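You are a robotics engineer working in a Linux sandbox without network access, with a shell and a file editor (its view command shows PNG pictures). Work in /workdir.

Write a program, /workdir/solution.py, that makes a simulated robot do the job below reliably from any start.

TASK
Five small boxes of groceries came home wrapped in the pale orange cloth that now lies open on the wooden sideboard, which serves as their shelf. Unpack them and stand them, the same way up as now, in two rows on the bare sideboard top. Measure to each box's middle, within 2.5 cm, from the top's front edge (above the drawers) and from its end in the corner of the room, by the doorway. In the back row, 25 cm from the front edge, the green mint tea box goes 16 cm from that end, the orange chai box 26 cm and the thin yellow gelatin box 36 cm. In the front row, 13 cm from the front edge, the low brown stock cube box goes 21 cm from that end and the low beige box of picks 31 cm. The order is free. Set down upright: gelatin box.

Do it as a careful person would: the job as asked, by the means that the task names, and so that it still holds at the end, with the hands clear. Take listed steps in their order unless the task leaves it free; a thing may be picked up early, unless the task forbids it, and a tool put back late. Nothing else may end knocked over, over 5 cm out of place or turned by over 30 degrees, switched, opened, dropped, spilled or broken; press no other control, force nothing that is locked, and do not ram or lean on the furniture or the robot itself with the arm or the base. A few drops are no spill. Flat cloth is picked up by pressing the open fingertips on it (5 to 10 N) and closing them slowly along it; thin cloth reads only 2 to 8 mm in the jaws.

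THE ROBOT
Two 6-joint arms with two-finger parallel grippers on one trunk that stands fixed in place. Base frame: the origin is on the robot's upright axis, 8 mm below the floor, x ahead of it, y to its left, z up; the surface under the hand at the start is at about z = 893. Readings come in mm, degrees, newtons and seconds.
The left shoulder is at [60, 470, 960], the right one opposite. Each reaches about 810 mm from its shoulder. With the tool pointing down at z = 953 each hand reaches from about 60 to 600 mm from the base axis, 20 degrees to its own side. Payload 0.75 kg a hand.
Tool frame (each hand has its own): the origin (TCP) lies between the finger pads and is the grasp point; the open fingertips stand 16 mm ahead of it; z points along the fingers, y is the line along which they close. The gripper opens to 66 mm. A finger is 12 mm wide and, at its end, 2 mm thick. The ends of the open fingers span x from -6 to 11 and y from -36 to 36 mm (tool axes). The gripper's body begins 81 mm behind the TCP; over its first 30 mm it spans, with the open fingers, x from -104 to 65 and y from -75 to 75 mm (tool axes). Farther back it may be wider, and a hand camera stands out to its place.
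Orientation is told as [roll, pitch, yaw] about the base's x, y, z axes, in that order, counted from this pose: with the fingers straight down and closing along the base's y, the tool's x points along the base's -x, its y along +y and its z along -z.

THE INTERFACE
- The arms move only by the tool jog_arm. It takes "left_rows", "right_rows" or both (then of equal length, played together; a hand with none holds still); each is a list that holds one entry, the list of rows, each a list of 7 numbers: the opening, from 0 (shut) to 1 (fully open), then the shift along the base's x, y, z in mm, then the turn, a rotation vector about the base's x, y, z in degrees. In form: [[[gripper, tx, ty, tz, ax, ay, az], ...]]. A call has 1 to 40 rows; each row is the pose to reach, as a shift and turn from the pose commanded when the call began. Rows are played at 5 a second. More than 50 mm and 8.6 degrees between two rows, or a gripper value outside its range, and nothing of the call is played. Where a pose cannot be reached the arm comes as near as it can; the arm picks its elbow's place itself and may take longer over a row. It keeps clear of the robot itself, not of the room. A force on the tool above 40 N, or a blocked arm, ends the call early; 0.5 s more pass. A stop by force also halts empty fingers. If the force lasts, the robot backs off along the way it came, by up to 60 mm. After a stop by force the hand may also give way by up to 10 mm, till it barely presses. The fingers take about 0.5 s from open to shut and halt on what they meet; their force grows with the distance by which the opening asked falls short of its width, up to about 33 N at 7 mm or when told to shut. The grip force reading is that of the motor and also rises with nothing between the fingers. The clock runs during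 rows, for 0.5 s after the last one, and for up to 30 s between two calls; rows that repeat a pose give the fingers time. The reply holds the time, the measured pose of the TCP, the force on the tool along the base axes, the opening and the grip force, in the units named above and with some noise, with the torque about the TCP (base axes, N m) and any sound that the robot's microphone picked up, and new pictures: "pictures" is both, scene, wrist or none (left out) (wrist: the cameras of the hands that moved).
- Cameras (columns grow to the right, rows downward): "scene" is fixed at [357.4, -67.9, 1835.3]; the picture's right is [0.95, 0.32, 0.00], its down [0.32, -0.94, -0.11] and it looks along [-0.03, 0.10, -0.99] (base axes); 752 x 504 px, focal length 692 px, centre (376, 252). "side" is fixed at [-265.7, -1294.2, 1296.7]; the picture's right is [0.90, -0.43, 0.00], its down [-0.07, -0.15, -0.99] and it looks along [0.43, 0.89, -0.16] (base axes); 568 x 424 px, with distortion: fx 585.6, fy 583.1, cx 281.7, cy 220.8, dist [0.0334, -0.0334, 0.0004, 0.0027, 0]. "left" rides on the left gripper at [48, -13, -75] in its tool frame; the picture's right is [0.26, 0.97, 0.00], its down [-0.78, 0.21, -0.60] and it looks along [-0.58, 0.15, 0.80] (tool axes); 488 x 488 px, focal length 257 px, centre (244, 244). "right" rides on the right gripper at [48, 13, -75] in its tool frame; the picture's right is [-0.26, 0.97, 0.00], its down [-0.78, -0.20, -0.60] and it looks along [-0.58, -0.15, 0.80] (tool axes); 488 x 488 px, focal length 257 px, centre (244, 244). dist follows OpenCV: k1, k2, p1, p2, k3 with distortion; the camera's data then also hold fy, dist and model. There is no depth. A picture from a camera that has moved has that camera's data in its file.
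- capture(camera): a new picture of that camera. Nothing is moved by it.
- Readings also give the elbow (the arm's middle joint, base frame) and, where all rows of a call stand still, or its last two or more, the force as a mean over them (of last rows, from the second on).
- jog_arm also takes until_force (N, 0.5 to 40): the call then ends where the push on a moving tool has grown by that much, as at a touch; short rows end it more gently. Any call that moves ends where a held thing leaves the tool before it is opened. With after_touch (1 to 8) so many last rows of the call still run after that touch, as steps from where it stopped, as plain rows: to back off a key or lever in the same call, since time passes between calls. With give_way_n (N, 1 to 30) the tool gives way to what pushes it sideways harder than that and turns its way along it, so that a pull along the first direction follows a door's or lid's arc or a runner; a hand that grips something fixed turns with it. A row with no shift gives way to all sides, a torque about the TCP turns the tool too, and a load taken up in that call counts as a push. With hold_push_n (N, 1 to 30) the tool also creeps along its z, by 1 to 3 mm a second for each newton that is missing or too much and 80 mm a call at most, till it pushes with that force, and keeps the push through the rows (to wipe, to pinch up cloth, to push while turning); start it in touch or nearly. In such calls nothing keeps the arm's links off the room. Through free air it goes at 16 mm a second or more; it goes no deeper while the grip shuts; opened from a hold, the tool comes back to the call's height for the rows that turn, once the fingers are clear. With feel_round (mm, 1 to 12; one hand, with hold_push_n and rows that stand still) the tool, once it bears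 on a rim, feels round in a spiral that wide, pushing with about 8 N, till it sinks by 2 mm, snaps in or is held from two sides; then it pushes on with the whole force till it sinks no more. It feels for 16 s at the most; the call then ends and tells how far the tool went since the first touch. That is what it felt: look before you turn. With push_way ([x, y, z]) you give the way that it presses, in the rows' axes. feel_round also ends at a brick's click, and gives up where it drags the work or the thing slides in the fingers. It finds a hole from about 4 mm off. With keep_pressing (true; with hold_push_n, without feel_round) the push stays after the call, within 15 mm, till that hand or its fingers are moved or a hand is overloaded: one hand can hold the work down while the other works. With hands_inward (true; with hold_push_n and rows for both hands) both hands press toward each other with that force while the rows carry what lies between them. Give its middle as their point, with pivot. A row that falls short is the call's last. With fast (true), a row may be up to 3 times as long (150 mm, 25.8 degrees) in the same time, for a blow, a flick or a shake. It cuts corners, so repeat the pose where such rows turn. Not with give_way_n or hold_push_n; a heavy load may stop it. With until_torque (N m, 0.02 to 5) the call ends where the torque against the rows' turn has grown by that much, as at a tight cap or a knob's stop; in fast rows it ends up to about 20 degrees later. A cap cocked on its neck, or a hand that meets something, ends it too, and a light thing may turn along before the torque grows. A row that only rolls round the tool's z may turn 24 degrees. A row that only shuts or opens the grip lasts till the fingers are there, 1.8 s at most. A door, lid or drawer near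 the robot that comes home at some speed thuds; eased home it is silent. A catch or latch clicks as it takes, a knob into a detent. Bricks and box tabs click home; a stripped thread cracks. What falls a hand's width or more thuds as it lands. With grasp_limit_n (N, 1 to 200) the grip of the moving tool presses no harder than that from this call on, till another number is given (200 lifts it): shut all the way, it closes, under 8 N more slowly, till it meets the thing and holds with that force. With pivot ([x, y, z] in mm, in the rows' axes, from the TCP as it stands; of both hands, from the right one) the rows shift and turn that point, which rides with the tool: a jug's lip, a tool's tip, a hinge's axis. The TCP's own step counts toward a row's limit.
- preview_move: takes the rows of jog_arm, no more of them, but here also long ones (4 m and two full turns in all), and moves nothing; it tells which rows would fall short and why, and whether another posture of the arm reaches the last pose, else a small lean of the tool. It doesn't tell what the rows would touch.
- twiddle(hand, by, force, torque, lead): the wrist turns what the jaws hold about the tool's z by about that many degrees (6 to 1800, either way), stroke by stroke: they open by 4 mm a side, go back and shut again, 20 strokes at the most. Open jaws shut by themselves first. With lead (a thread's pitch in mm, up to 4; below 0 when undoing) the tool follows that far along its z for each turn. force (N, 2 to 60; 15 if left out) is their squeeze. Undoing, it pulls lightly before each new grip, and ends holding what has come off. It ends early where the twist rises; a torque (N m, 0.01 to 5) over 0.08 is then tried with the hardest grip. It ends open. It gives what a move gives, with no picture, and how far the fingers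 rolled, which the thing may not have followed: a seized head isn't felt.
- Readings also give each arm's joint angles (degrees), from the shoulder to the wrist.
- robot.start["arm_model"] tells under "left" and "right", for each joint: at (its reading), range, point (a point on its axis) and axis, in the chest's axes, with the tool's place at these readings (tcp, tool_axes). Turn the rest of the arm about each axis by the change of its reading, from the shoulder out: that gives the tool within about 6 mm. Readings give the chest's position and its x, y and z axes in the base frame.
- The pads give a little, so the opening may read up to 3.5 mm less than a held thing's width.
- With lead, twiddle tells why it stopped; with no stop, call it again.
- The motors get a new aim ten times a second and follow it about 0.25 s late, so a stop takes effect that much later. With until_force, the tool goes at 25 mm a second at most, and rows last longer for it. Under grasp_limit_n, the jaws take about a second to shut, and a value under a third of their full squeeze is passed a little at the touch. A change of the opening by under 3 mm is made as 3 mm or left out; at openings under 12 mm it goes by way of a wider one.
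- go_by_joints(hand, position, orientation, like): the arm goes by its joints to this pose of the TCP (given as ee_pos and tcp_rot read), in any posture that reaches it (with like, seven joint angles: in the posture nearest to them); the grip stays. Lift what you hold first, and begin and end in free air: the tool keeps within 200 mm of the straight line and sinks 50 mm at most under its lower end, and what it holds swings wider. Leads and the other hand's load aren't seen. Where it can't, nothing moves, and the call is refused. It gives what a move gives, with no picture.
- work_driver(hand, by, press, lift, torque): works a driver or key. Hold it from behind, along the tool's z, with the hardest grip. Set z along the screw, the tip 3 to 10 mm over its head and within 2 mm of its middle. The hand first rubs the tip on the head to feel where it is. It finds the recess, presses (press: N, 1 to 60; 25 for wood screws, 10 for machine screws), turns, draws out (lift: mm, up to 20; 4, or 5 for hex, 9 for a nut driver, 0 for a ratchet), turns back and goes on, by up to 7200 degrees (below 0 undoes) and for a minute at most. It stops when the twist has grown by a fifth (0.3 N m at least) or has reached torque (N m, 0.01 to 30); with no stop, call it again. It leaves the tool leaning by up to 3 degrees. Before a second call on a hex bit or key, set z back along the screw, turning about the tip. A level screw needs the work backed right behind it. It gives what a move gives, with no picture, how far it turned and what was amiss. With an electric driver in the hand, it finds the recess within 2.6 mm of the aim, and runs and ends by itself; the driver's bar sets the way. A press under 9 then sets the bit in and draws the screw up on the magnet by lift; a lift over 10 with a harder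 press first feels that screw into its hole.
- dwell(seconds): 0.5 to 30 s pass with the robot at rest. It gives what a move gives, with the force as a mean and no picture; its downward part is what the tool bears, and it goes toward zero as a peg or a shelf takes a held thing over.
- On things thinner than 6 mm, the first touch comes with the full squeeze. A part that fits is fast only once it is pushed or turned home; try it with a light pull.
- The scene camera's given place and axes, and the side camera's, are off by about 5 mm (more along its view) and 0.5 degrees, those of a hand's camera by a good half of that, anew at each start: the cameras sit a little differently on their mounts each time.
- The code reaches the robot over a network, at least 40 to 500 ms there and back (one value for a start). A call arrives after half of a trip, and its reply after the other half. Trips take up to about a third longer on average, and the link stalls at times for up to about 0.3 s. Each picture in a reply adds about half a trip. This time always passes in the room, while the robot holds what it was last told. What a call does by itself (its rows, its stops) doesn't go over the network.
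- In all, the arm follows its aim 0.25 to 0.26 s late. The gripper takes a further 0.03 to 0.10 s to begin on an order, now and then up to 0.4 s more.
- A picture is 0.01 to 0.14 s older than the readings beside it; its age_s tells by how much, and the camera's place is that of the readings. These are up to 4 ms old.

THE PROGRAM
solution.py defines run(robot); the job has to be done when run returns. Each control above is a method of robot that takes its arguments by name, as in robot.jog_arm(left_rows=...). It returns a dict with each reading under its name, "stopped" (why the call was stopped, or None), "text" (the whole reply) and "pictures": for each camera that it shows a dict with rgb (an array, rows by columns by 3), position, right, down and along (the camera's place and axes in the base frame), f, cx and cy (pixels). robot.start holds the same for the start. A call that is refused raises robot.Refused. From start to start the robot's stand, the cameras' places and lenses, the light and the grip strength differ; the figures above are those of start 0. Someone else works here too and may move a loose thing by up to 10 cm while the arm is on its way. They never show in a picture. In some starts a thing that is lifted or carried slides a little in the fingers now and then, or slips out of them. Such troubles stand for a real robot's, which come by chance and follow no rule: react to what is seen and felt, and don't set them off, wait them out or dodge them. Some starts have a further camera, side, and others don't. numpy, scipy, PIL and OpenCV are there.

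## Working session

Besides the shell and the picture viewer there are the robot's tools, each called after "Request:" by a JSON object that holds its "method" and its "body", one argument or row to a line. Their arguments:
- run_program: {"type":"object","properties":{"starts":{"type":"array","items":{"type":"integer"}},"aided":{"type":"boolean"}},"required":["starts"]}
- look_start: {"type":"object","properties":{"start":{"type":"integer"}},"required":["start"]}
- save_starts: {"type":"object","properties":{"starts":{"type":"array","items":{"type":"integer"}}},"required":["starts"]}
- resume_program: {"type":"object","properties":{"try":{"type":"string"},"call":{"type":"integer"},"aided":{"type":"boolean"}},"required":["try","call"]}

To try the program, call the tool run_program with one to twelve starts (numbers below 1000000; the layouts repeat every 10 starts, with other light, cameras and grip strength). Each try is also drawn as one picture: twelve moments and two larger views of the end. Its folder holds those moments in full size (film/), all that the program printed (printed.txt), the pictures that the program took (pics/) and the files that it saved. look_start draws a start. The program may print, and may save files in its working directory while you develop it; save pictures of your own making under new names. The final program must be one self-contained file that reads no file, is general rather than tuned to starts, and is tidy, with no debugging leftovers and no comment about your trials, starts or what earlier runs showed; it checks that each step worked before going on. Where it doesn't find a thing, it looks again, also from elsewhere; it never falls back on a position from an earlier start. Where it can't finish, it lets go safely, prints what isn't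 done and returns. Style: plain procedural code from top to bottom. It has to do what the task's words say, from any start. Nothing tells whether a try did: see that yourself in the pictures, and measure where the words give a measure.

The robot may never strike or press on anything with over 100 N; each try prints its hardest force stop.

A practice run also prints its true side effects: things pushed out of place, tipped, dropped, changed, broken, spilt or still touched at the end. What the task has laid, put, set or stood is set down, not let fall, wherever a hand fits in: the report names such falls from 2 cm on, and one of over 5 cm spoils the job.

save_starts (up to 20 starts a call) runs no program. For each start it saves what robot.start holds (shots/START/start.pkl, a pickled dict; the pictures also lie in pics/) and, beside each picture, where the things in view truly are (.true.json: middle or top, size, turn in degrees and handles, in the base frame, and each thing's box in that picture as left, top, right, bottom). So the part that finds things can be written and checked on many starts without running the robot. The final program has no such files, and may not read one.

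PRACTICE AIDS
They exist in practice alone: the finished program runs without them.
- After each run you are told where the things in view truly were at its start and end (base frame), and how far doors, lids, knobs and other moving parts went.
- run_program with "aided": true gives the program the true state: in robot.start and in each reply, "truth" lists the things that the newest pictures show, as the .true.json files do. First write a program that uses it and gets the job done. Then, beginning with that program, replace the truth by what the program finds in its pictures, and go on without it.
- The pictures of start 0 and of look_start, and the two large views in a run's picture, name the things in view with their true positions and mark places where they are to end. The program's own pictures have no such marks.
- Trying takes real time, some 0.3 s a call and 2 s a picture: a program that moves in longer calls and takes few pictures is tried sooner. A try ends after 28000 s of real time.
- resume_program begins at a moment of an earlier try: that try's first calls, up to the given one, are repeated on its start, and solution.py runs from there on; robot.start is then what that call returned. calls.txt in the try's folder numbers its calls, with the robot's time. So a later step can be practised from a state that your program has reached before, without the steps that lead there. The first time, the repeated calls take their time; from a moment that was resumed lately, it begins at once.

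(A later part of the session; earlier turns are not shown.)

Request:
{"method": "run_program", "body": {
  "starts": [46,47,48,49,50,51,52,53,54,55],
  "aided": false
}}

```text
start 46: the program ran to its end; ended at 258 s after 91 calls; force stops 0; side effects: none; picture: runs/016_start46/film.png
truly, at the start (base frame, mm): mint tea box middle [407.0, 112.0, 913.0], turned 93.0 degrees; sideboard top top [490.0, -86.0, 878.0], turned -87.0 degrees; chai box middle [415.0, -28.0, 913.0], turned 93.0 degrees; gelatin box middle [527.0, 118.0, 923.0], turned 93.0 degrees; stock cubes box middle [534.0, -21.0, 898.0], turned 93.0 degrees; picks box middle [481.0, 46.0, 898.0], turned 93.0 degrees; air fryer temperature dial middle [349.0, -559.0, 1109.0], turned to 0.0 degrees (shut 0.0, open 270.0); air fryer basket middle [421.0, -600.0, 966.0], slid to 0.0 (shut 0.0, open 195.0); air fryer middle [501.0, -596.0, 1033.0], turned -87.0 degrees; microfibre cloth middle [481.0, 46.0, 881.0], its own corners [[598.0, -46.0, 881.0], [575.0, 157.0, 882.0], [370.0, 134.0, 881.0], [393.0, -69.0, 881.0]], 100% lying open; key dish middle [500.0, -256.0, 896.0], turned 93.0 degrees; matches drawer middle [420.0, 233.0, 744.0], slid to 0.0 (shut 0.0, open 260.0); air fryer plug middle [684.0, -356.0, 1043.0], turned -87.0 degrees; tealights drawer middle [408.0, 447.0, 744.0], slid to 0.0 (shut 0.0, open 260.0); pencils drawer middle [455.0, -410.0, 744.0], slid to 0.0 (shut 0.0, open 260.0)
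truly, at the end (base frame, mm): mint tea box middle [531.0, 425.0, 908.0], turned 93.0 degrees; sideboard top top [490.0, -86.0, 878.0], turned -87.0 degrees; chai box middle [537.0, 325.0, 908.0], turned 93.0 degrees; gelatin box middle [541.0, 225.0, 918.0], turned 93.0 degrees; stock cubes box middle [412.0, 367.0, 893.0], turned 93.0 degrees; picks box middle [420.0, 268.0, 893.0], turned 93.0 degrees; air fryer temperature dial middle [349.0, -559.0, 1109.0], turned to 0.0 degrees (shut 0.0, open 270.0); key dish middle [500.0, -256.0, 896.0], turned 93.0 degrees
truly, parts that move: air fryer temperature dial turns from 0 (shut) to 270 (open) degrees: 0 at the start, 0 to 0 on the way, 0 at the end; air fryer basket slides from 0 (shut) to 195 (open) mm: 0 at the start, 0 to 0 on the way, 0 at the end; matches drawer slides from 0 (shut) to 260 (open) mm: 0 at the start, 0 to 0 on the way, 0 at the end; tealights drawer slides from 0 (shut) to 260 (open) mm: 0 at the start, 0 to 0 on the way, 0 at the end; pencils drawer slides from 0 (shut) to 260 (open) mm: 0 at the start, 0 to 0 on the way, 0 at the end; batteries drawer slides from 0 (shut) to 260 (open) mm: 0 at the start, 0 to 0 on the way, 0 at the end; bulbs drawer slides from 0 (shut) to 260 (open) mm: 0 at the start, 0 to 0 on the way, 0 at the end; pegs drawer slides from 0 (shut) to 260 (open) mm: 0 at the start, 0 to 0 on the way, 0 at the end

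start 47: the program ran to its end; ended at 240 s after 91 calls; force stops 0; side effects: none; picture: runs/016_start47/film.png
truly, at the start (base frame, mm): mint tea box middle [381.0, 112.0, 916.0], turned 96.0 degrees; sideboard top top [475.0, -82.0, 881.0], turned -84.0 degrees; chai box middle [396.0, -28.0, 916.0], turned 96.0 degrees; gelatin box middle [501.0, 124.0, 925.0], turned 96.0 degrees; stock cubes box middle [515.0, -15.0, 901.0], turned 96.0 degrees; picks box middle [458.0, 49.0, 901.0], turned 96.0 degrees; microfibre cloth middle [458.0, 49.0, 883.0], its own corners [[580.0, -37.0, 884.0], [547.0, 165.0, 885.0], [343.0, 132.0, 883.0], [377.0, -70.0, 883.0]], 100% lying open; batteries drawer middle [410.0, 19.0, 747.0], slid to 0.0 (shut 0.0, open 260.0); key dish middle [493.0, -251.0, 899.0], turned 96.0 degrees; bulbs drawer middle [433.0, -194.0, 747.0], slid to 0.0 (shut 0.0, open 260.0); matches drawer middle [388.0, 233.0, 747.0], slid to 0.0 (shut 0.0, open 260.0); tealights drawer middle [365.0, 446.0, 747.0], slid to 0.0 (shut 0.0, open 260.0)
truly, at the end (base frame, mm): mint tea box middle [493.0, 423.0, 911.0], turned 97.0 degrees; sideboard top top [475.0, -82.0, 881.0], turned -84.0 degrees; chai box middle [502.0, 332.0, 911.0], turned 97.0 degrees; gelatin box middle [510.0, 233.0, 921.0], turned 96.0 degrees; stock cubes box middle [375.0, 369.0, 896.0], turned 97.0 degrees; picks box middle [388.0, 271.0, 896.0], turned 96.0 degrees; air fryer temperature dial middle [358.0, -562.0, 1111.0], turned to 0.0 degrees (shut 0.0, open 270.0); key dish middle [493.0, -251.0, 899.0], turned 96.0 degrees; microfibre cloth middle [458.0, 49.0, 884.0], its own corners [[580.0, -37.0, 884.0], [547.0, 165.0, 885.0],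 [343.0, 132.0, 885.0], [377.0, -70.0, 885.0]], 100% lying open; matches drawer middle [388.0, 233.0, 747.0], slid to 0.0 (shut 0.0, open 260.0)
truly, parts that move: batteries drawer slides from 0 (shut) to 260 (open) mm: 0 at the start, 0 to 0 on the way, 0 at the end; bulbs drawer slides from 0 (shut) to 260 (open) mm: 0 at the start, 0 to 0 on the way, 0 at the end; matches drawer slides from 0 (shut) to 260 (open) mm: 0 at the start, 0 to 0 on the way, 0 at the end; tealights drawer slides from 0 (shut) to 260 (open) mm: 0 at the start, 0 to 0 on the way, 0 at the end; air fryer temperature dial turns from 0 (shut) to 270 (open) degrees: 0 at the start, 0 to 0 on the way, 0 at the end; pegs drawer slides from 0 (shut) to 260 (open) mm: 0 at the start, 0 to 0 on the way, 0 at the end; stamps drawer slides from 0 (shut) to 260 (open) mm: 0 at the start, 0 to 0 on the way, 0 at the end; keys drawer slides from 0 (shut) to 260 (open) mm: 0 at the start, 0 to 0 on the way, 0 at the end

start 48: the program ran to its end; ended at 260 s after 91 calls; force stops 0; side effects: none; picture: runs/016_start48/film.png
truly, at the start (base frame, mm): mint tea box middle [374.0, 94.0, 922.0], turned 93.0 degrees; sideboard top top [456.0, -105.0, 887.0], turned -87.0 degrees; chai box middle [381.0, -46.0, 922.0], turned 93.0 degrees; gelatin box middle [494.0, 99.0, 932.0], turned 93.0 degrees; stock cubes box middle [500.0, -41.0, 907.0], turned 93.0 degrees; picks box middle [447.0, 27.0, 907.0], turned 93.0 degrees; microfibre cloth middle [447.0, 27.0, 890.0], its own corners [[564.0, -66.0, 890.0], [542.0, 138.0, 891.0], [337.0, 116.0, 890.0], [359.0, -87.0, 890.0]], 100% lying open; batteries drawer middle [398.0, 0.0, 753.0], slid to 0.0 (shut 0.0, open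 260.0); key dish middle [464.0, -275.0, 905.0], turned 93.0 degrees; bulbs drawer middle [408.0, -214.0, 753.0], slid to 0.0 (shut 0.0, open 260.0); matches drawer middle [387.0, 214.0, 753.0], slid to 0.0 (shut 0.0, open 260.0); tealights drawer middle [377.0, 429.0, 753.0], slid to 0.0 (shut 0.0, open 260.0)
truly, at the end (base frame, mm): mint tea box middle [504.0, 412.0, 917.0], turned 92.0 degrees; sideboard top top [456.0, -105.0, 887.0], turned -87.0 degrees; chai box middle [510.0, 313.0, 917.0], turned 93.0 degrees; gelatin box middle [511.0, 208.0, 927.0], turned 93.0 degrees; stock cubes box middle [388.0, 354.0, 902.0], turned 93.0 degrees; picks box middle [391.0, 253.0, 902.0], turned 93.0 degrees; air fryer temperature dial middle [311.0, -577.0, 1117.0], turned to 0.0 degrees (shut 0.0, open 270.0); key dish middle [464.0, -275.0, 905.0], turned 93.0 degrees; microfibre cloth middle [447.0, 27.0, 890.0], its own corners [[564.0, -66.0, 890.0], [542.0, 138.0, 891.0], [337.0, 116.0, 891.0], [359.0, -87.0, 891.0]], 100% lying open; matches drawer middle [387.0, 214.0, 753.0], slid to 0.0 (shut 0.0, open 260.0)
truly, parts that move: batteries drawer slides from 0 (shut) to 260 (open) mm: 0 at the start, 0 to 0 on the way, 0 at the end; bulbs drawer slides from 0 (shut) to 260 (open) mm: 0 at the start, 0 to 0 on the way, 0 at the end; matches drawer slides from 0 (shut) to 260 (open) mm: 0 at the start, 0 to 0 on the way, 0 at the end; tealights drawer slides from 0 (shut) to 260 (open) mm: 0 at the start, 0 to 0 on the way, 0 at the end; air fryer temperature dial turns from 0 (shut) to 270 (open) degrees: 0 at the start, 0 to 0 on the way, 0 at the end; pegs drawer slides from 0 (shut) to 260 (open) mm: 0 at the start, 0 to 0 on the way, 0 at the end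; stamps drawer slides from 0 (shut) to 260 (open) mm: 0 at the start, 0 to 0 on the way, 0 at the end; keys drawer slides from 0 (shut) to 260 (open) mm: 0 at the start, 0 to 0 on the way, 0 at the end

start 49: the program ran to its end; ended at 274 s after 108 calls; force stops 0; side effects: none; picture: runs/016_start49/film.png
truly, at the start (base frame, mm): mint tea box middle [370.0, 75.0, 924.0], turned 94.0 degrees; sideboard top top [457.0, -121.0, 889.0], turned -86.0 degrees; chai box middle [380.0, -65.0, 924.0], turned 94.0 degrees; gelatin box middle [489.0, 84.0, 934.0], turned 94.0 degrees; stock cubes box middle [500.0, -56.0, 909.0], turned 94.0 degrees; picks box middle [445.0, 10.0, 909.0], turned 94.0 degrees; microfibre cloth middle [445.0, 10.0, 891.0], its own corners [[564.0, -79.0, 892.0], [536.0, 124.0, 893.0], [332.0, 96.0, 891.0], [360.0, -106.0, 891.0]], 100% lying open; batteries drawer middle [396.0, -18.0, 755.0], slid to 0.0 (shut 0.0, open 260.0); tealights drawer middle [363.0, 410.0, 755.0], slid to 0.0 (shut 0.0, open 260.0); key dish middle [471.0, -291.0, 907.0], turned 94.0 degrees; matches drawer middle [380.0, 196.0, 755.0], slid to 0.0 (shut 0.0, open 260.0); bulbs drawer middle [413.0, -232.0, 755.0], slid to 0.0 (shut 0.0, open 260.0)
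truly, at the end (base frame, mm): mint tea box middle [490.0, 389.0, 919.0], turned 94.0 degrees; sideboard top top [457.0, -121.0, 889.0], turned -86.0 degrees; chai box middle [497.0, 288.0, 919.0], turned 95.0 degrees; gelatin box middle [501.0, 190.0, 929.0], turned 94.0 degrees; stock cubes box middle [376.0, 333.0, 904.0], turned 93.0 degrees; picks box middle [380.0, 232.0, 904.0], turned 93.0 degrees; key dish middle [471.0, -291.0, 907.0], turned 94.0 degrees; air fryer temperature dial middle [327.0, -598.0, 1119.0], turned to 0.0 degrees (shut 0.0, open 270.0); matches drawer middle [380.0, 196.0, 755.0], slid to 0.0 (shut 0.0, open 260.0); microfibre cloth middle [445.0, 10.0, 892.0], its own corners [[564.0, -79.0, 892.0], [536.0, 124.0, 893.0], [332.0, 96.0, 893.0], [360.0, -106.0, 893.0]], 100% lying open
truly, parts that move: batteries drawer slides from 0 (shut) to 260 (open) mm: 0 at the start, 0 to 0 on the way, 0 at the end; tealights drawer slides from 0 (shut) to 260 (open) mm: 0 at the start, 0 to 0 on the way, 0 at the end; matches drawer slides from 0 (shut) to 260 (open) mm: 0 at the start, 0 to 0 on the way, 0 at the end; bulbs drawer slides from 0 (shut) to 260 (open) mm: 0 at the start, 0 to 0 on the way, 0 at the end; air fryer temperature dial turns from 0 (shut) to 270 (open) degrees: 0 at the start, 0 to 0 on the way, 0 at the end; pegs drawer slides from 0 (shut) to 260 (open) mm: 0 at the start, 0 to 0 on the way, 0 at the end; stamps drawer slides from 0 (shut) to 260 (open) mm: 0 at the start, 0 to 0 on the way, 0 at the end; keys drawer slides from 0 (shut) to 260 (open) mm: 0 at the start, 0 to 0 on the way, 0 at the end

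start 50: the program ran to its end; ended at 307 s after 120 calls; force stops 0; side effects: none; picture: runs/016_start50/film.png
truly, at the start (base frame, mm): mint tea box middle [394.0, 25.0, 928.0], turned 84.0 degrees; sideboard top top [446.0, -184.0, 893.0], turned -96.0 degrees; chai box middle [380.0, -115.0, 928.0], turned 84.0 degrees; gelatin box middle [513.0, 12.0, 938.0], turned 84.0 degrees; stock cubes box middle [499.0, -127.0, 913.0], turned 84.0 degrees; picks box middle [456.0, -52.0, 913.0], turned 84.0 degrees; microfibre cloth middle [456.0, -52.0, 896.0], its own corners [[558.0, -161.0, 896.0], [567.0, 43.0, 897.0], [361.0, 52.0, 896.0], [352.0, -152.0, 896.0]], 100% lying open; matches drawer middle [425.0, 142.0, 760.0], slid to 0.0 (shut 0.0, open 260.0); batteries drawer middle [404.0, -72.0, 760.0], slid to 0.0 (shut 0.0, open 260.0); tealights drawer middle [446.0, 356.0, 760.0], slid to 0.0 (shut 0.0, open 260.0); key dish middle [429.0, -353.0, 911.0], turned 84.0 degrees; bulbs drawer middle [382.0, -285.0, 760.0], slid to 0.0 (shut 0.0, open 260.0)
truly, at the end (base frame, mm): mint tea box middle [570.0, 320.0, 923.0], turned 84.0 degrees; sideboard top top [446.0, -184.0, 893.0], turned -96.0 degrees; chai box middle [558.0, 219.0, 923.0], turned 84.0 degrees; gelatin box middle [548.0, 118.0, 933.0], turned 84.0 degrees; stock cubes box middle [445.0, 278.0, 908.0], turned 85.0 degrees; picks box middle [436.0, 180.0, 908.0], turned 85.0 degrees; key dish middle [429.0, -353.0, 911.0], turned 84.0 degrees; microfibre cloth middle [456.0, -52.0, 896.0], its own corners [[558.0, -161.0, 896.0], [567.0, 43.0, 897.0], [361.0, 52.0, 897.0], [352.0, -152.0, 897.0]], 100% lying open; bulbs drawer middle [382.0, -285.0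, 760.0], slid to 0.0 (shut 0.0, open 260.0)
truly, parts that move: matches drawer slides from 0 (shut) to 260 (open) mm: 0 at the start, 0 to 0 on the way, 0 at the end; batteries drawer slides from 0 (shut) to 260 (open) mm: 0 at the start, 0 to 0 on the way, 0 at the end; tealights drawer slides from 0 (shut) to 260 (open) mm: 0 at the start, 0 to 0 on the way, 0 at the end; bulbs drawer slides from 0 (shut) to 260 (open) mm: 0 at the start, 0 to 0 on the way, 0 at the end; stamps drawer slides from 0 (shut) to 260 (open) mm: 0 at the start, 0 to 0 on the way, 0 at the end; pegs drawer slides from 0 (shut) to 260 (open) mm: 0 at the start, 0 to 0 on the way, 0 at the end; keys drawer slides from 0 (shut) to 260 (open) mm: 0 at the start, 0 to 0 on the way, 0 at the end; air fryer temperature dial turns from 0 (shut) to 270 (open) degrees: 0 at the start, 0 to 0 on the way, 0 at the end

start 51: the program ran to its end; ended at 315 s after 120 calls; force stops 0; side effects: none; picture: runs/016_start51/film.png
truly, at the start (base frame, mm): mint tea box middle [413.0, 55.0, 922.0], turned 88.0 degrees; sideboard top top [478.0, -150.0, 886.0], turned -92.0 degrees; chai box middle [408.0, -85.0, 922.0], turned 88.0 degrees; gelatin box middle [533.0, 50.0, 931.0], turned 88.0 degrees; stock cubes box middle [528.0, -90.0, 907.0], turned 88.0 degrees; picks box middle [481.0, -18.0, 907.0], turned 88.0 degrees; microfibre cloth middle [481.0, -18.0, 889.0], its own corners [[589.0, -121.0, 889.0], [585.0, 84.0, 891.0], [379.0, 80.0, 889.0], [383.0, -124.0, 889.0]], 100% lying open; batteries drawer middle [429.0, -41.0, 753.0], slid to 0.0 (shut 0.0, open 260.0); key dish middle [471.0, -320.0, 905.0], turned 88.0 degrees; matches drawer middle [437.0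, 174.0, 753.0], slid to 0.0 (shut 0.0, open 260.0); bulbs drawer middle [421.0, -255.0, 753.0], slid to 0.0 (shut 0.0, open 260.0); tealights drawer middle [446.0, 388.0, 753.0], slid to 0.0 (shut 0.0, open 260.0)
truly, at the end (base frame, mm): mint tea box middle [572.0, 353.0, 916.0], turned 88.0 degrees; sideboard top top [478.0, -150.0, 886.0], turned -92.0 degrees; chai box middle [566.0, 255.0, 916.0], turned 88.0 degrees; gelatin box middle [560.0, 157.0, 926.0], turned 88.0 degrees; stock cubes box middle [450.0, 309.0, 901.0], turned 89.0 degrees; picks box middle [445.0, 211.0, 901.0], turned 88.0 degrees; air fryer temperature dial middle [293.0, -608.0, 1117.0], turned to 0.0 degrees (shut 0.0, open 270.0); key dish middle [471.0, -320.0, 905.0], turned 88.0 degrees
truly, parts that move: batteries drawer slides from 0 (shut) to 260 (open) mm: 0 at the start, 0 to 0 on the way, 0 at the end; matches drawer slides from 0 (shut) to 260 (open) mm: 0 at the start, 0 to 0 on the way, 0 at the end; bulbs drawer slides from 0 (shut) to 260 (open) mm: 0 at the start, 0 to 0 on the way, 0 at the end; tealights drawer slides from 0 (shut) to 260 (open) mm: 0 at the start, 0 to 0 on the way, 0 at the end; pegs drawer slides from 0 (shut) to 260 (open) mm: 0 at the start, 0 to 0 on the way, 0 at the end; stamps drawer slides from 0 (shut) to 260 (open) mm: 0 at the start, 0 to 0 on the way, 0 at the end; keys drawer slides from 0 (shut) to 260 (open) mm: 0 at the start, 0 to 0 on the way, 0 at the end; air fryer temperature dial turns from 0 (shut) to 270 (open) degrees: 0 at the start, 0 to 0 on the way, 0 at the end

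start 52: the program ran to its end; ended at 247 s after 94 calls; force stops 0; side effects: none; picture: runs/016_start52/film.png
truly, at the start (base frame, mm): mint tea box middle [376.0, 85.0, 923.0], turned 92.0 degrees; sideboard top top [456.0, -114.0, 888.0], turned -88.0 degrees; chai box middle [381.0, -55.0, 923.0], turned 92.0 degrees; gelatin box middle [496.0, 90.0, 933.0], turned 92.0 degrees; stock cubes box middle [501.0, -50.0, 908.0], turned 92.0 degrees; picks box middle [448.0, 18.0, 908.0], turned 92.0 degrees; air fryer temperature dial middle [306.0, -585.0, 1118.0], turned to 0.0 degrees (shut 0.0, open 270.0); air fryer middle [457.0, -624.0, 1043.0], turned -88.0 degrees; air fryer basket middle [377.0, -627.0, 976.0], slid to 0.0 (shut 0.0, open 195.0); tealights drawer middle [383.0, 420.0, 754.0], slid to 0.0 (shut 0.0, open 260.0); key dish middle [462.0, -284.0, 906.0], turned 92.0 degrees; air fryer plug middle [645.0, -387.0, 1053.0], turned -88.0 degrees; matches drawer middle [391.0, 206.0, 754.0], slid to 0.0 (shut 0.0, open 260.0); air fryer cord middle [631.0, -470.0, 917.0]; pencils drawer middle [415.0, -438.0, 754.0], slid to 0.0 (shut 0.0, open 260.0); microfibre cloth middle [448.0, 18.0, 891.0], its own corners [[564.0, -76.0, 891.0], [544.0, 128.0, 892.0], [339.0, 108.0, 891.0], [359.0, -95.0, 891.0]], 100% lying open
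truly, at the end (base frame, mm): mint tea box middle [507.0, 402.0, 918.0], turned 92.0 degrees; sideboard top top [456.0, -114.0, 888.0], turned -88.0 degrees; chai box middle [513.0, 304.0, 918.0], turned 92.0 degrees; gelatin box middle [512.0, 201.0, 928.0], turned 92.0 degrees; stock cubes box middle [388.0, 350.0, 903.0], turned 92.0 degrees; picks box middle [392.0, 248.0, 903.0], turned 92.0 degrees; air fryer temperature dial middle [306.0, -585.0, 1118.0], turned to 0.0 degrees (shut 0.0, open 270.0); key dish middle [462.0, -284.0, 906.0], turned 92.0 degrees; microfibre cloth middle [448.0, 18.0, 891.0], its own corners [[564.0, -76.0, 891.0], [544.0, 128.0, 892.0], [339.0, 108.0, 892.0], [359.0, -95.0, 892.0]], 100% lying open; matches drawer middle [391.0, 206.0, 754.0], slid to 0.0 (shut 0.0, open 260.0)
truly, parts that move: air fryer temperature dial turns from 0 (shut) to 270 (open) degrees: 0 at the start, 0 to 0 on the way, 0 at the end; air fryer basket slides from 0 (shut) to 195 (open) mm: 0 at the start, 0 to 0 on the way, 0 at the end; tealights drawer slides from 0 (shut) to 260 (open) mm: 0 at the start, 0 to 0 on the way, 0 at the end; matches drawer slides from 0 (shut) to 260 (open) mm: 0 at the start, 0 to 0 on the way, 0 at the end; pencils drawer slides from 0 (shut) to 260 (open) mm: 0 at the start, 0 to 0 on the way, 0 at the end; bulbs drawer slides from 0 (shut) to 260 (open) mm: 0 at the start, 0 to 0 on the way, 0 at the end; batteries drawer slides from 0 (shut) to 260 (open) mm: 0 at the start, 0 to 0 on the way, 0 at the end; stamps drawer slides from 0 (shut) to 260 (open) mm: 0 at the start, 0 to 0 on the way, 0 at the end

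start 53: the program ran to its end; ended at 337 s after 126 calls; force stops 0; side effects: none; picture: runs/016_start53/film.png
truly, at the start (base frame, mm): mint tea box middle [418.0, 63.0, 923.0], turned 93.0 degrees; sideboard top top [500.0, -135.0, 888.0], turned -87.0 degrees; chai box middle [424.0, -77.0, 923.0], turned 93.0 degrees; gelatin box middle [538.0, 68.0, 933.0], turned 93.0 degrees; stock cubes box middle [544.0, -71.0, 908.0], turned 93.0 degrees; picks box middle [491.0, -4.0, 908.0], turned 93.0 degrees; microfibre cloth middle [491.0, -4.0, 891.0], its own corners [[608.0, -96.0, 891.0], [586.0, 107.0, 892.0], [381.0, 86.0, 891.0], [403.0, -118.0, 891.0]], 100% lying open; batteries drawer middle [441.0, -31.0, 754.0], slid to 0.0 (shut 0.0, open 260.0); key dish middle [508.0, -305.0, 906.0], turned 93.0 degrees; matches drawer middle [431.0, 184.0, 754.0], slid to 0.0 (shut 0.0, open 260.0); bulbs drawer middle [452.0, -245.0, 754.0], slid to 0.0 (shut 0.0, open 260.0); tealights drawer middle [421.0, 398.0, 754.0], slid to 0.0 (shut 0.0, open 260.0)
truly, at the end (base frame, mm): mint tea box middle [544.0, 377.0, 918.0], turned 93.0 degrees; sideboard top top [500.0, -135.0, 888.0], turned -87.0 degrees; chai box middle [550.0, 277.0, 918.0], turned 93.0 degrees; gelatin box middle [553.0, 179.0, 928.0], turned 94.0 degrees; stock cubes box middle [428.0, 321.0, 903.0], turned 93.0 degrees; picks box middle [433.0, 220.0, 903.0], turned 93.0 degrees; key dish middle [508.0, -305.0, 906.0], turned 93.0 degrees; air fryer temperature dial middle [355.0, -608.0, 1119.0], turned to 0.0 degrees (shut 0.0, open 270.0)
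truly, parts that move: batteries drawer slides from 0 (shut) to 260 (open) mm: 0 at the start, 0 to 0 on the way, 0 at the end; matches drawer slides from 0 (shut) to 260 (open) mm: 0 at the start, 0 to 0 on the way, 0 at the end; bulbs drawer slides from 0 (shut) to 260 (open) mm: 0 at the start, 0 to 0 on the way, 0 at the end; tealights drawer slides from 0 (shut) to 260 (open) mm: 0 at the start, 0 to 0 on the way, 0 at the end; pegs drawer slides from 0 (shut) to 260 (open) mm: 0 at the start, 0 to 0 on the way, 0 at the end; stamps drawer slides from 0 (shut) to 260 (open) mm: 0 at the start, 0 to 0 on the way, 0 at the end; keys drawer slides from 0 (shut) to 260 (open) mm: 0 at the start, 0 to 0 on the way, 0 at the end; air fryer temperature dial turns from 0 (shut) to 270 (open) degrees: 0 at the start, 0 to 0 on the way, 0 at the end
stock cube box: it slid in the fingers as it was lifted; looking again

start 54: the program ran to its end; ended at 284 s after 110 calls; force stops 0; side effects: none; picture: runs/016_start54/film.png
truly, at the start (base frame, mm): mint tea box middle [400.0, 70.0, 928.0], turned 93.0 degrees; sideboard top top [482.0, -128.0, 893.0], turned -87.0 degrees; chai box middle [407.0, -70.0, 928.0], turned 93.0 degrees; gelatin box middle [520.0, 76.0, 938.0], turned 93.0 degrees; stock cubes box middle [527.0, -64.0, 913.0], turned 93.0 degrees; picks box middle [473.0, 4.0, 913.0], turned 93.0 degrees; microfibre cloth middle [473.0, 3.0, 896.0], its own corners [[590.0, -89.0, 896.0], [569.0, 114.0, 897.0], [364.0, 93.0, 896.0], [385.0, -110.0, 896.0]], 100% lying open; batteries drawer middle [424.0, -23.0, 760.0], slid to 0.0 (shut 0.0, open 260.0); key dish middle [490.0, -298.0, 911.0], turned 93.0 degrees; matches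 drawer middle [414.0, 191.0, 760.0], slid to 0.0 (shut 0.0, open 260.0); bulbs drawer middle [434.0, -238.0, 760.0], slid to 0.0 (shut 0.0, open 260.0); tealights drawer middle [404.0, 405.0, 760.0], slid to 0.0 (shut 0.0, open 260.0)
truly, at the end (base frame, mm): mint tea box middle [530.0, 383.0, 923.0], turned 93.0 degrees; sideboard top top [482.0, -128.0, 893.0], turned -87.0 degrees; chai box middle [535.0, 285.0, 923.0], turned 93.0 degrees; gelatin box middle [537.0, 182.0, 933.0], turned 93.0 degrees; stock cubes box middle [413.0, 327.0, 908.0], turned 93.0 degrees; picks box middle [418.0, 227.0, 908.0], turned 93.0 degrees; air fryer temperature dial middle [337.0, -600.0, 1124.0], turned to 0.0 degrees (shut 0.0, open 270.0); key dish middle [490.0, -298.0, 911.0], turned 93.0 degrees
truly, parts that move: batteries drawer slides from 0 (shut) to 260 (open) mm: 0 at the start, 0 to 0 on the way, 0 at the end; matches drawer slides from 0 (shut) to 260 (open) mm: 0 at the start, 0 to 0 on the way, 0 at the end; bulbs drawer slides from 0 (shut) to 260 (open) mm: 0 at the start, 0 to 0 on the way, 0 at the end; tealights drawer slides from 0 (shut) to 260 (open) mm: 0 at the start, 0 to 0 on the way, 0 at the end; pegs drawer slides from 0 (shut) to 260 (open) mm: 0 at the start, 0 to 0 on the way, 0 at the end; stamps drawer slides from 0 (shut) to 260 (open) mm: 0 at the start, 0 to 0 on the way, 0 at the end; keys drawer slides from 0 (shut) to 260 (open) mm: 0 at the start, 0 to 0 on the way, 0 at the end; air fryer temperature dial turns from 0 (shut) to 270 (open) degrees: 0 at the start, 0 to 0 on the way, 0 at the end

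start 55: the program ran to its end; ended at 332 s after 109 calls; force stops 0; side effects: none; picture: runs/016_start55/film.png
truly, at the start (base frame, mm): mint tea box middle [392.0, 96.0, 917.0], turned 96.0 degrees; sideboard top top [485.0, -97.0, 882.0], turned -84.0 degrees; chai box middle [407.0, -43.0, 917.0], turned 96.0 degrees; gelatin box middle [512.0, 108.0, 927.0], turned 96.0 degrees; stock cubes box middle [526.0, -31.0, 902.0], turned 96.0 degrees; picks box middle [469.0, 34.0, 902.0], turned 96.0 degrees; microfibre cloth middle [469.0, 34.0, 885.0], its own corners [[591.0, -52.0, 885.0], [558.0, 149.0, 886.0], [354.0, 117.0, 885.0], [387.0, -85.0, 885.0]], 100% lying open; batteries drawer middle [421.0, 4.0, 749.0], slid to 0.0 (shut 0.0, open 260.0); key dish middle [502.0, -266.0, 900.0], turned 96.0 degrees; bulbs drawer middle [443.0, -209.0, 749.0], slid to 0.0 (shut 0.0, open 260.0); matches drawer middle [399.0, 218.0, 749.0], slid to 0.0 (shut 0.0, open 260.0)
truly, at the end (base frame, mm): mint tea box middle [504.0, 419.0, 912.0], turned 96.0 degrees; sideboard top top [485.0, -97.0, 882.0], turned -84.0 degrees; chai box middle [517.0, 320.0, 912.0], turned 97.0 degrees; gelatin box middle [521.0, 218.0, 922.0], turned 96.0 degrees; stock cubes box middle [389.0, 357.0, 897.0], turned 97.0 degrees; picks box middle [401.0, 254.0, 897.0], turned 96.0 degrees; air fryer temperature dial middle [367.0, -577.0, 1113.0], turned to 0.0 degrees (shut 0.0, open 270.0); key dish middle [502.0, -266.0, 900.0], turned 96.0 degrees
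truly, parts that move: batteries drawer slides from 0 (shut) to 260 (open) mm: 0 at the start, 0 to 0 on the way, 0 at the end; bulbs drawer slides from 0 (shut) to 260 (open) mm: 0 at the start, 0 to 0 on the way, 0 at the end; matches drawer slides from 0 (shut) to 260 (open) mm: 0 at the start, 0 to 0 on the way, 0 at the end; tealights drawer slides from 0 (shut) to 260 (open) mm: 0 at the start, 0 to 0 on the way, 0 at the end; pegs drawer slides from 0 (shut) to 260 (open) mm: 0 at the start, 0 to 0 on the way, 0 at the end; stamps drawer slides from 0 (shut) to 260 (open) mm: 0 at the start, 0 to 0 on the way, 0 at the end; keys drawer slides from 0 (shut) to 260 (open) mm: 0 at the start, 0 to 0 on the way, 0 at the end; air fryer temperature dial turns from 0 (shut) to 270 (open) degrees: 0 at the start, 0 to 0 on the way, 0 at the end
```

```bash
cd /workdir/dev; cp ../solution.py ../final_v2.py; cat > meas.py <<'E'
import numpy as np
G=np.array([(160,250),(260,250),(360,250),(210,130),(310,130)]);H=[30,30,40,15,15]
def meas(s,c,d1,d2,B):
    """c: top centre; d1,d2: two drawer middles far apart (near the corner first) give the exact direction"""
    u=np.subtract(d1,d2);u=u/np.linalg.norm(u);v=np.array([u[1],-u[0]]);P=np.array(B,float)-c
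    e=np.c_[670.5-P[:,:2]@u,P[:,:2]@v+182.5]-G
    print(s,' '.join('(%+.0f,%+.0f)'%tuple(x) for x in e),'max %.0f'%np.linalg.norm(e,axis=1).max(),'dz',P[:,2]-H)
E
python - <<'E'
from meas import *
meas(46,(490,-86,878),(408,447),(455,-410),[(531,425,908),(537,325,908),(541,225,918),(412,367,893),(420,268,893)])
meas(47,(475,-82,881),(365,446),(433,-194),[(493,423,911),(502,332,911),(510,233,921),(375,369,896),(388,271,896)])
meas(48,(456,-105,887),(377,429),(408,-214),[(504,412,917),(510,313,917),(511,208,927),(388,354,902),(391,253,902)])
meas(49,(457,-121,889),(363,410),(413,-232),[(490,389,919),(497,288,919),(501,190,929),(376,333,904),(380,232,904)])
meas(50,(446,-184,893),(446,356),(382,-285),[(570,320,923),(558,219,923),(548,118,933),(445,278,908),(436,180,908)])
meas(51,(478,-150,886),(446,388),(421,-255),[(572,353,916),(566,255,916),(560,157,926),(450,309,901),(445,211,901)])
meas(52,(456,-114,888),(383,420),(415,-438),[(507,402,918),(513,304,918),(512,201,928),(388,350,903),(392,248,903)])
meas(53,(500,-135,888),(421,398),(452,-245),[(544,377,918),(550,277,918),(553,179,928),(428,321,903),(433,220,903)])
meas(54,(482,-128,893),(404,405),(434,-238),[(530,383,923),(535,285,923),(537,182,933),(413,327,908),(418,227,908)])
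meas(55,(485,-97,882),(399,218),(443,-209),[(504,419,912),(517,320,912),(521,218,922),(389,357,897),(401,254,897)])
E
cat ../runs/016_*/printed.txt
```

```text
46 (+3,+1) (+3,+2) (+3,+0) (+4,-1) (+3,+2) max 4 dz [0. 0. 0. 0. 0.]
47 (+10,+4) (+2,+3) (+1,+1) (+1,+1) (+0,+3) max 11 dz [0. 0. 0. 0. 0.]
48 (-4,+5) (-4,+7) (+1,+3) (-1,+7) (-0,+5) max 8 dz [0. 0. 0. 0. 0.]
49 (+5,+5) (+6,+4) (+4,+1) (+2,+7) (+3,+3) max 7 dz [0. 0. 0. 0. 0.]
50 (-3,+6) (-2,+4) (-0,+4) (+1,+6) (-1,+6) max 7 dz [0. 0. 0. 0. 0.]
51 (+4,+7) (+2,+5) (+1,+3) (+3,+7) (+1,+5) max 8 dz [0. 0. 0. 0. 0.]
52 (-3,+3) (-5,+5) (-2,+0) (-6,+2) (-4,+2) max 7 dz [0. 0. 0. 0. 0.]
53 (+1,+1) (+1,+2) (-1,+1) (+2,+3) (+3,+3) max 4 dz [0. 0. 0. 0. 0.]
54 (+2,+4) (+0,+5) (+3,+2) (+3,+5) (+3,+5) max 6 dz [0. 0. 0. 0. 0.]
55 (-1,+4) (-1,+7) (+1,+1) (-1,+4) (+3,+5) max 7 dz [0. 0. 0. 0. 0.]
stock cube box: it slid in the fingers as it was lifted; looking again
```

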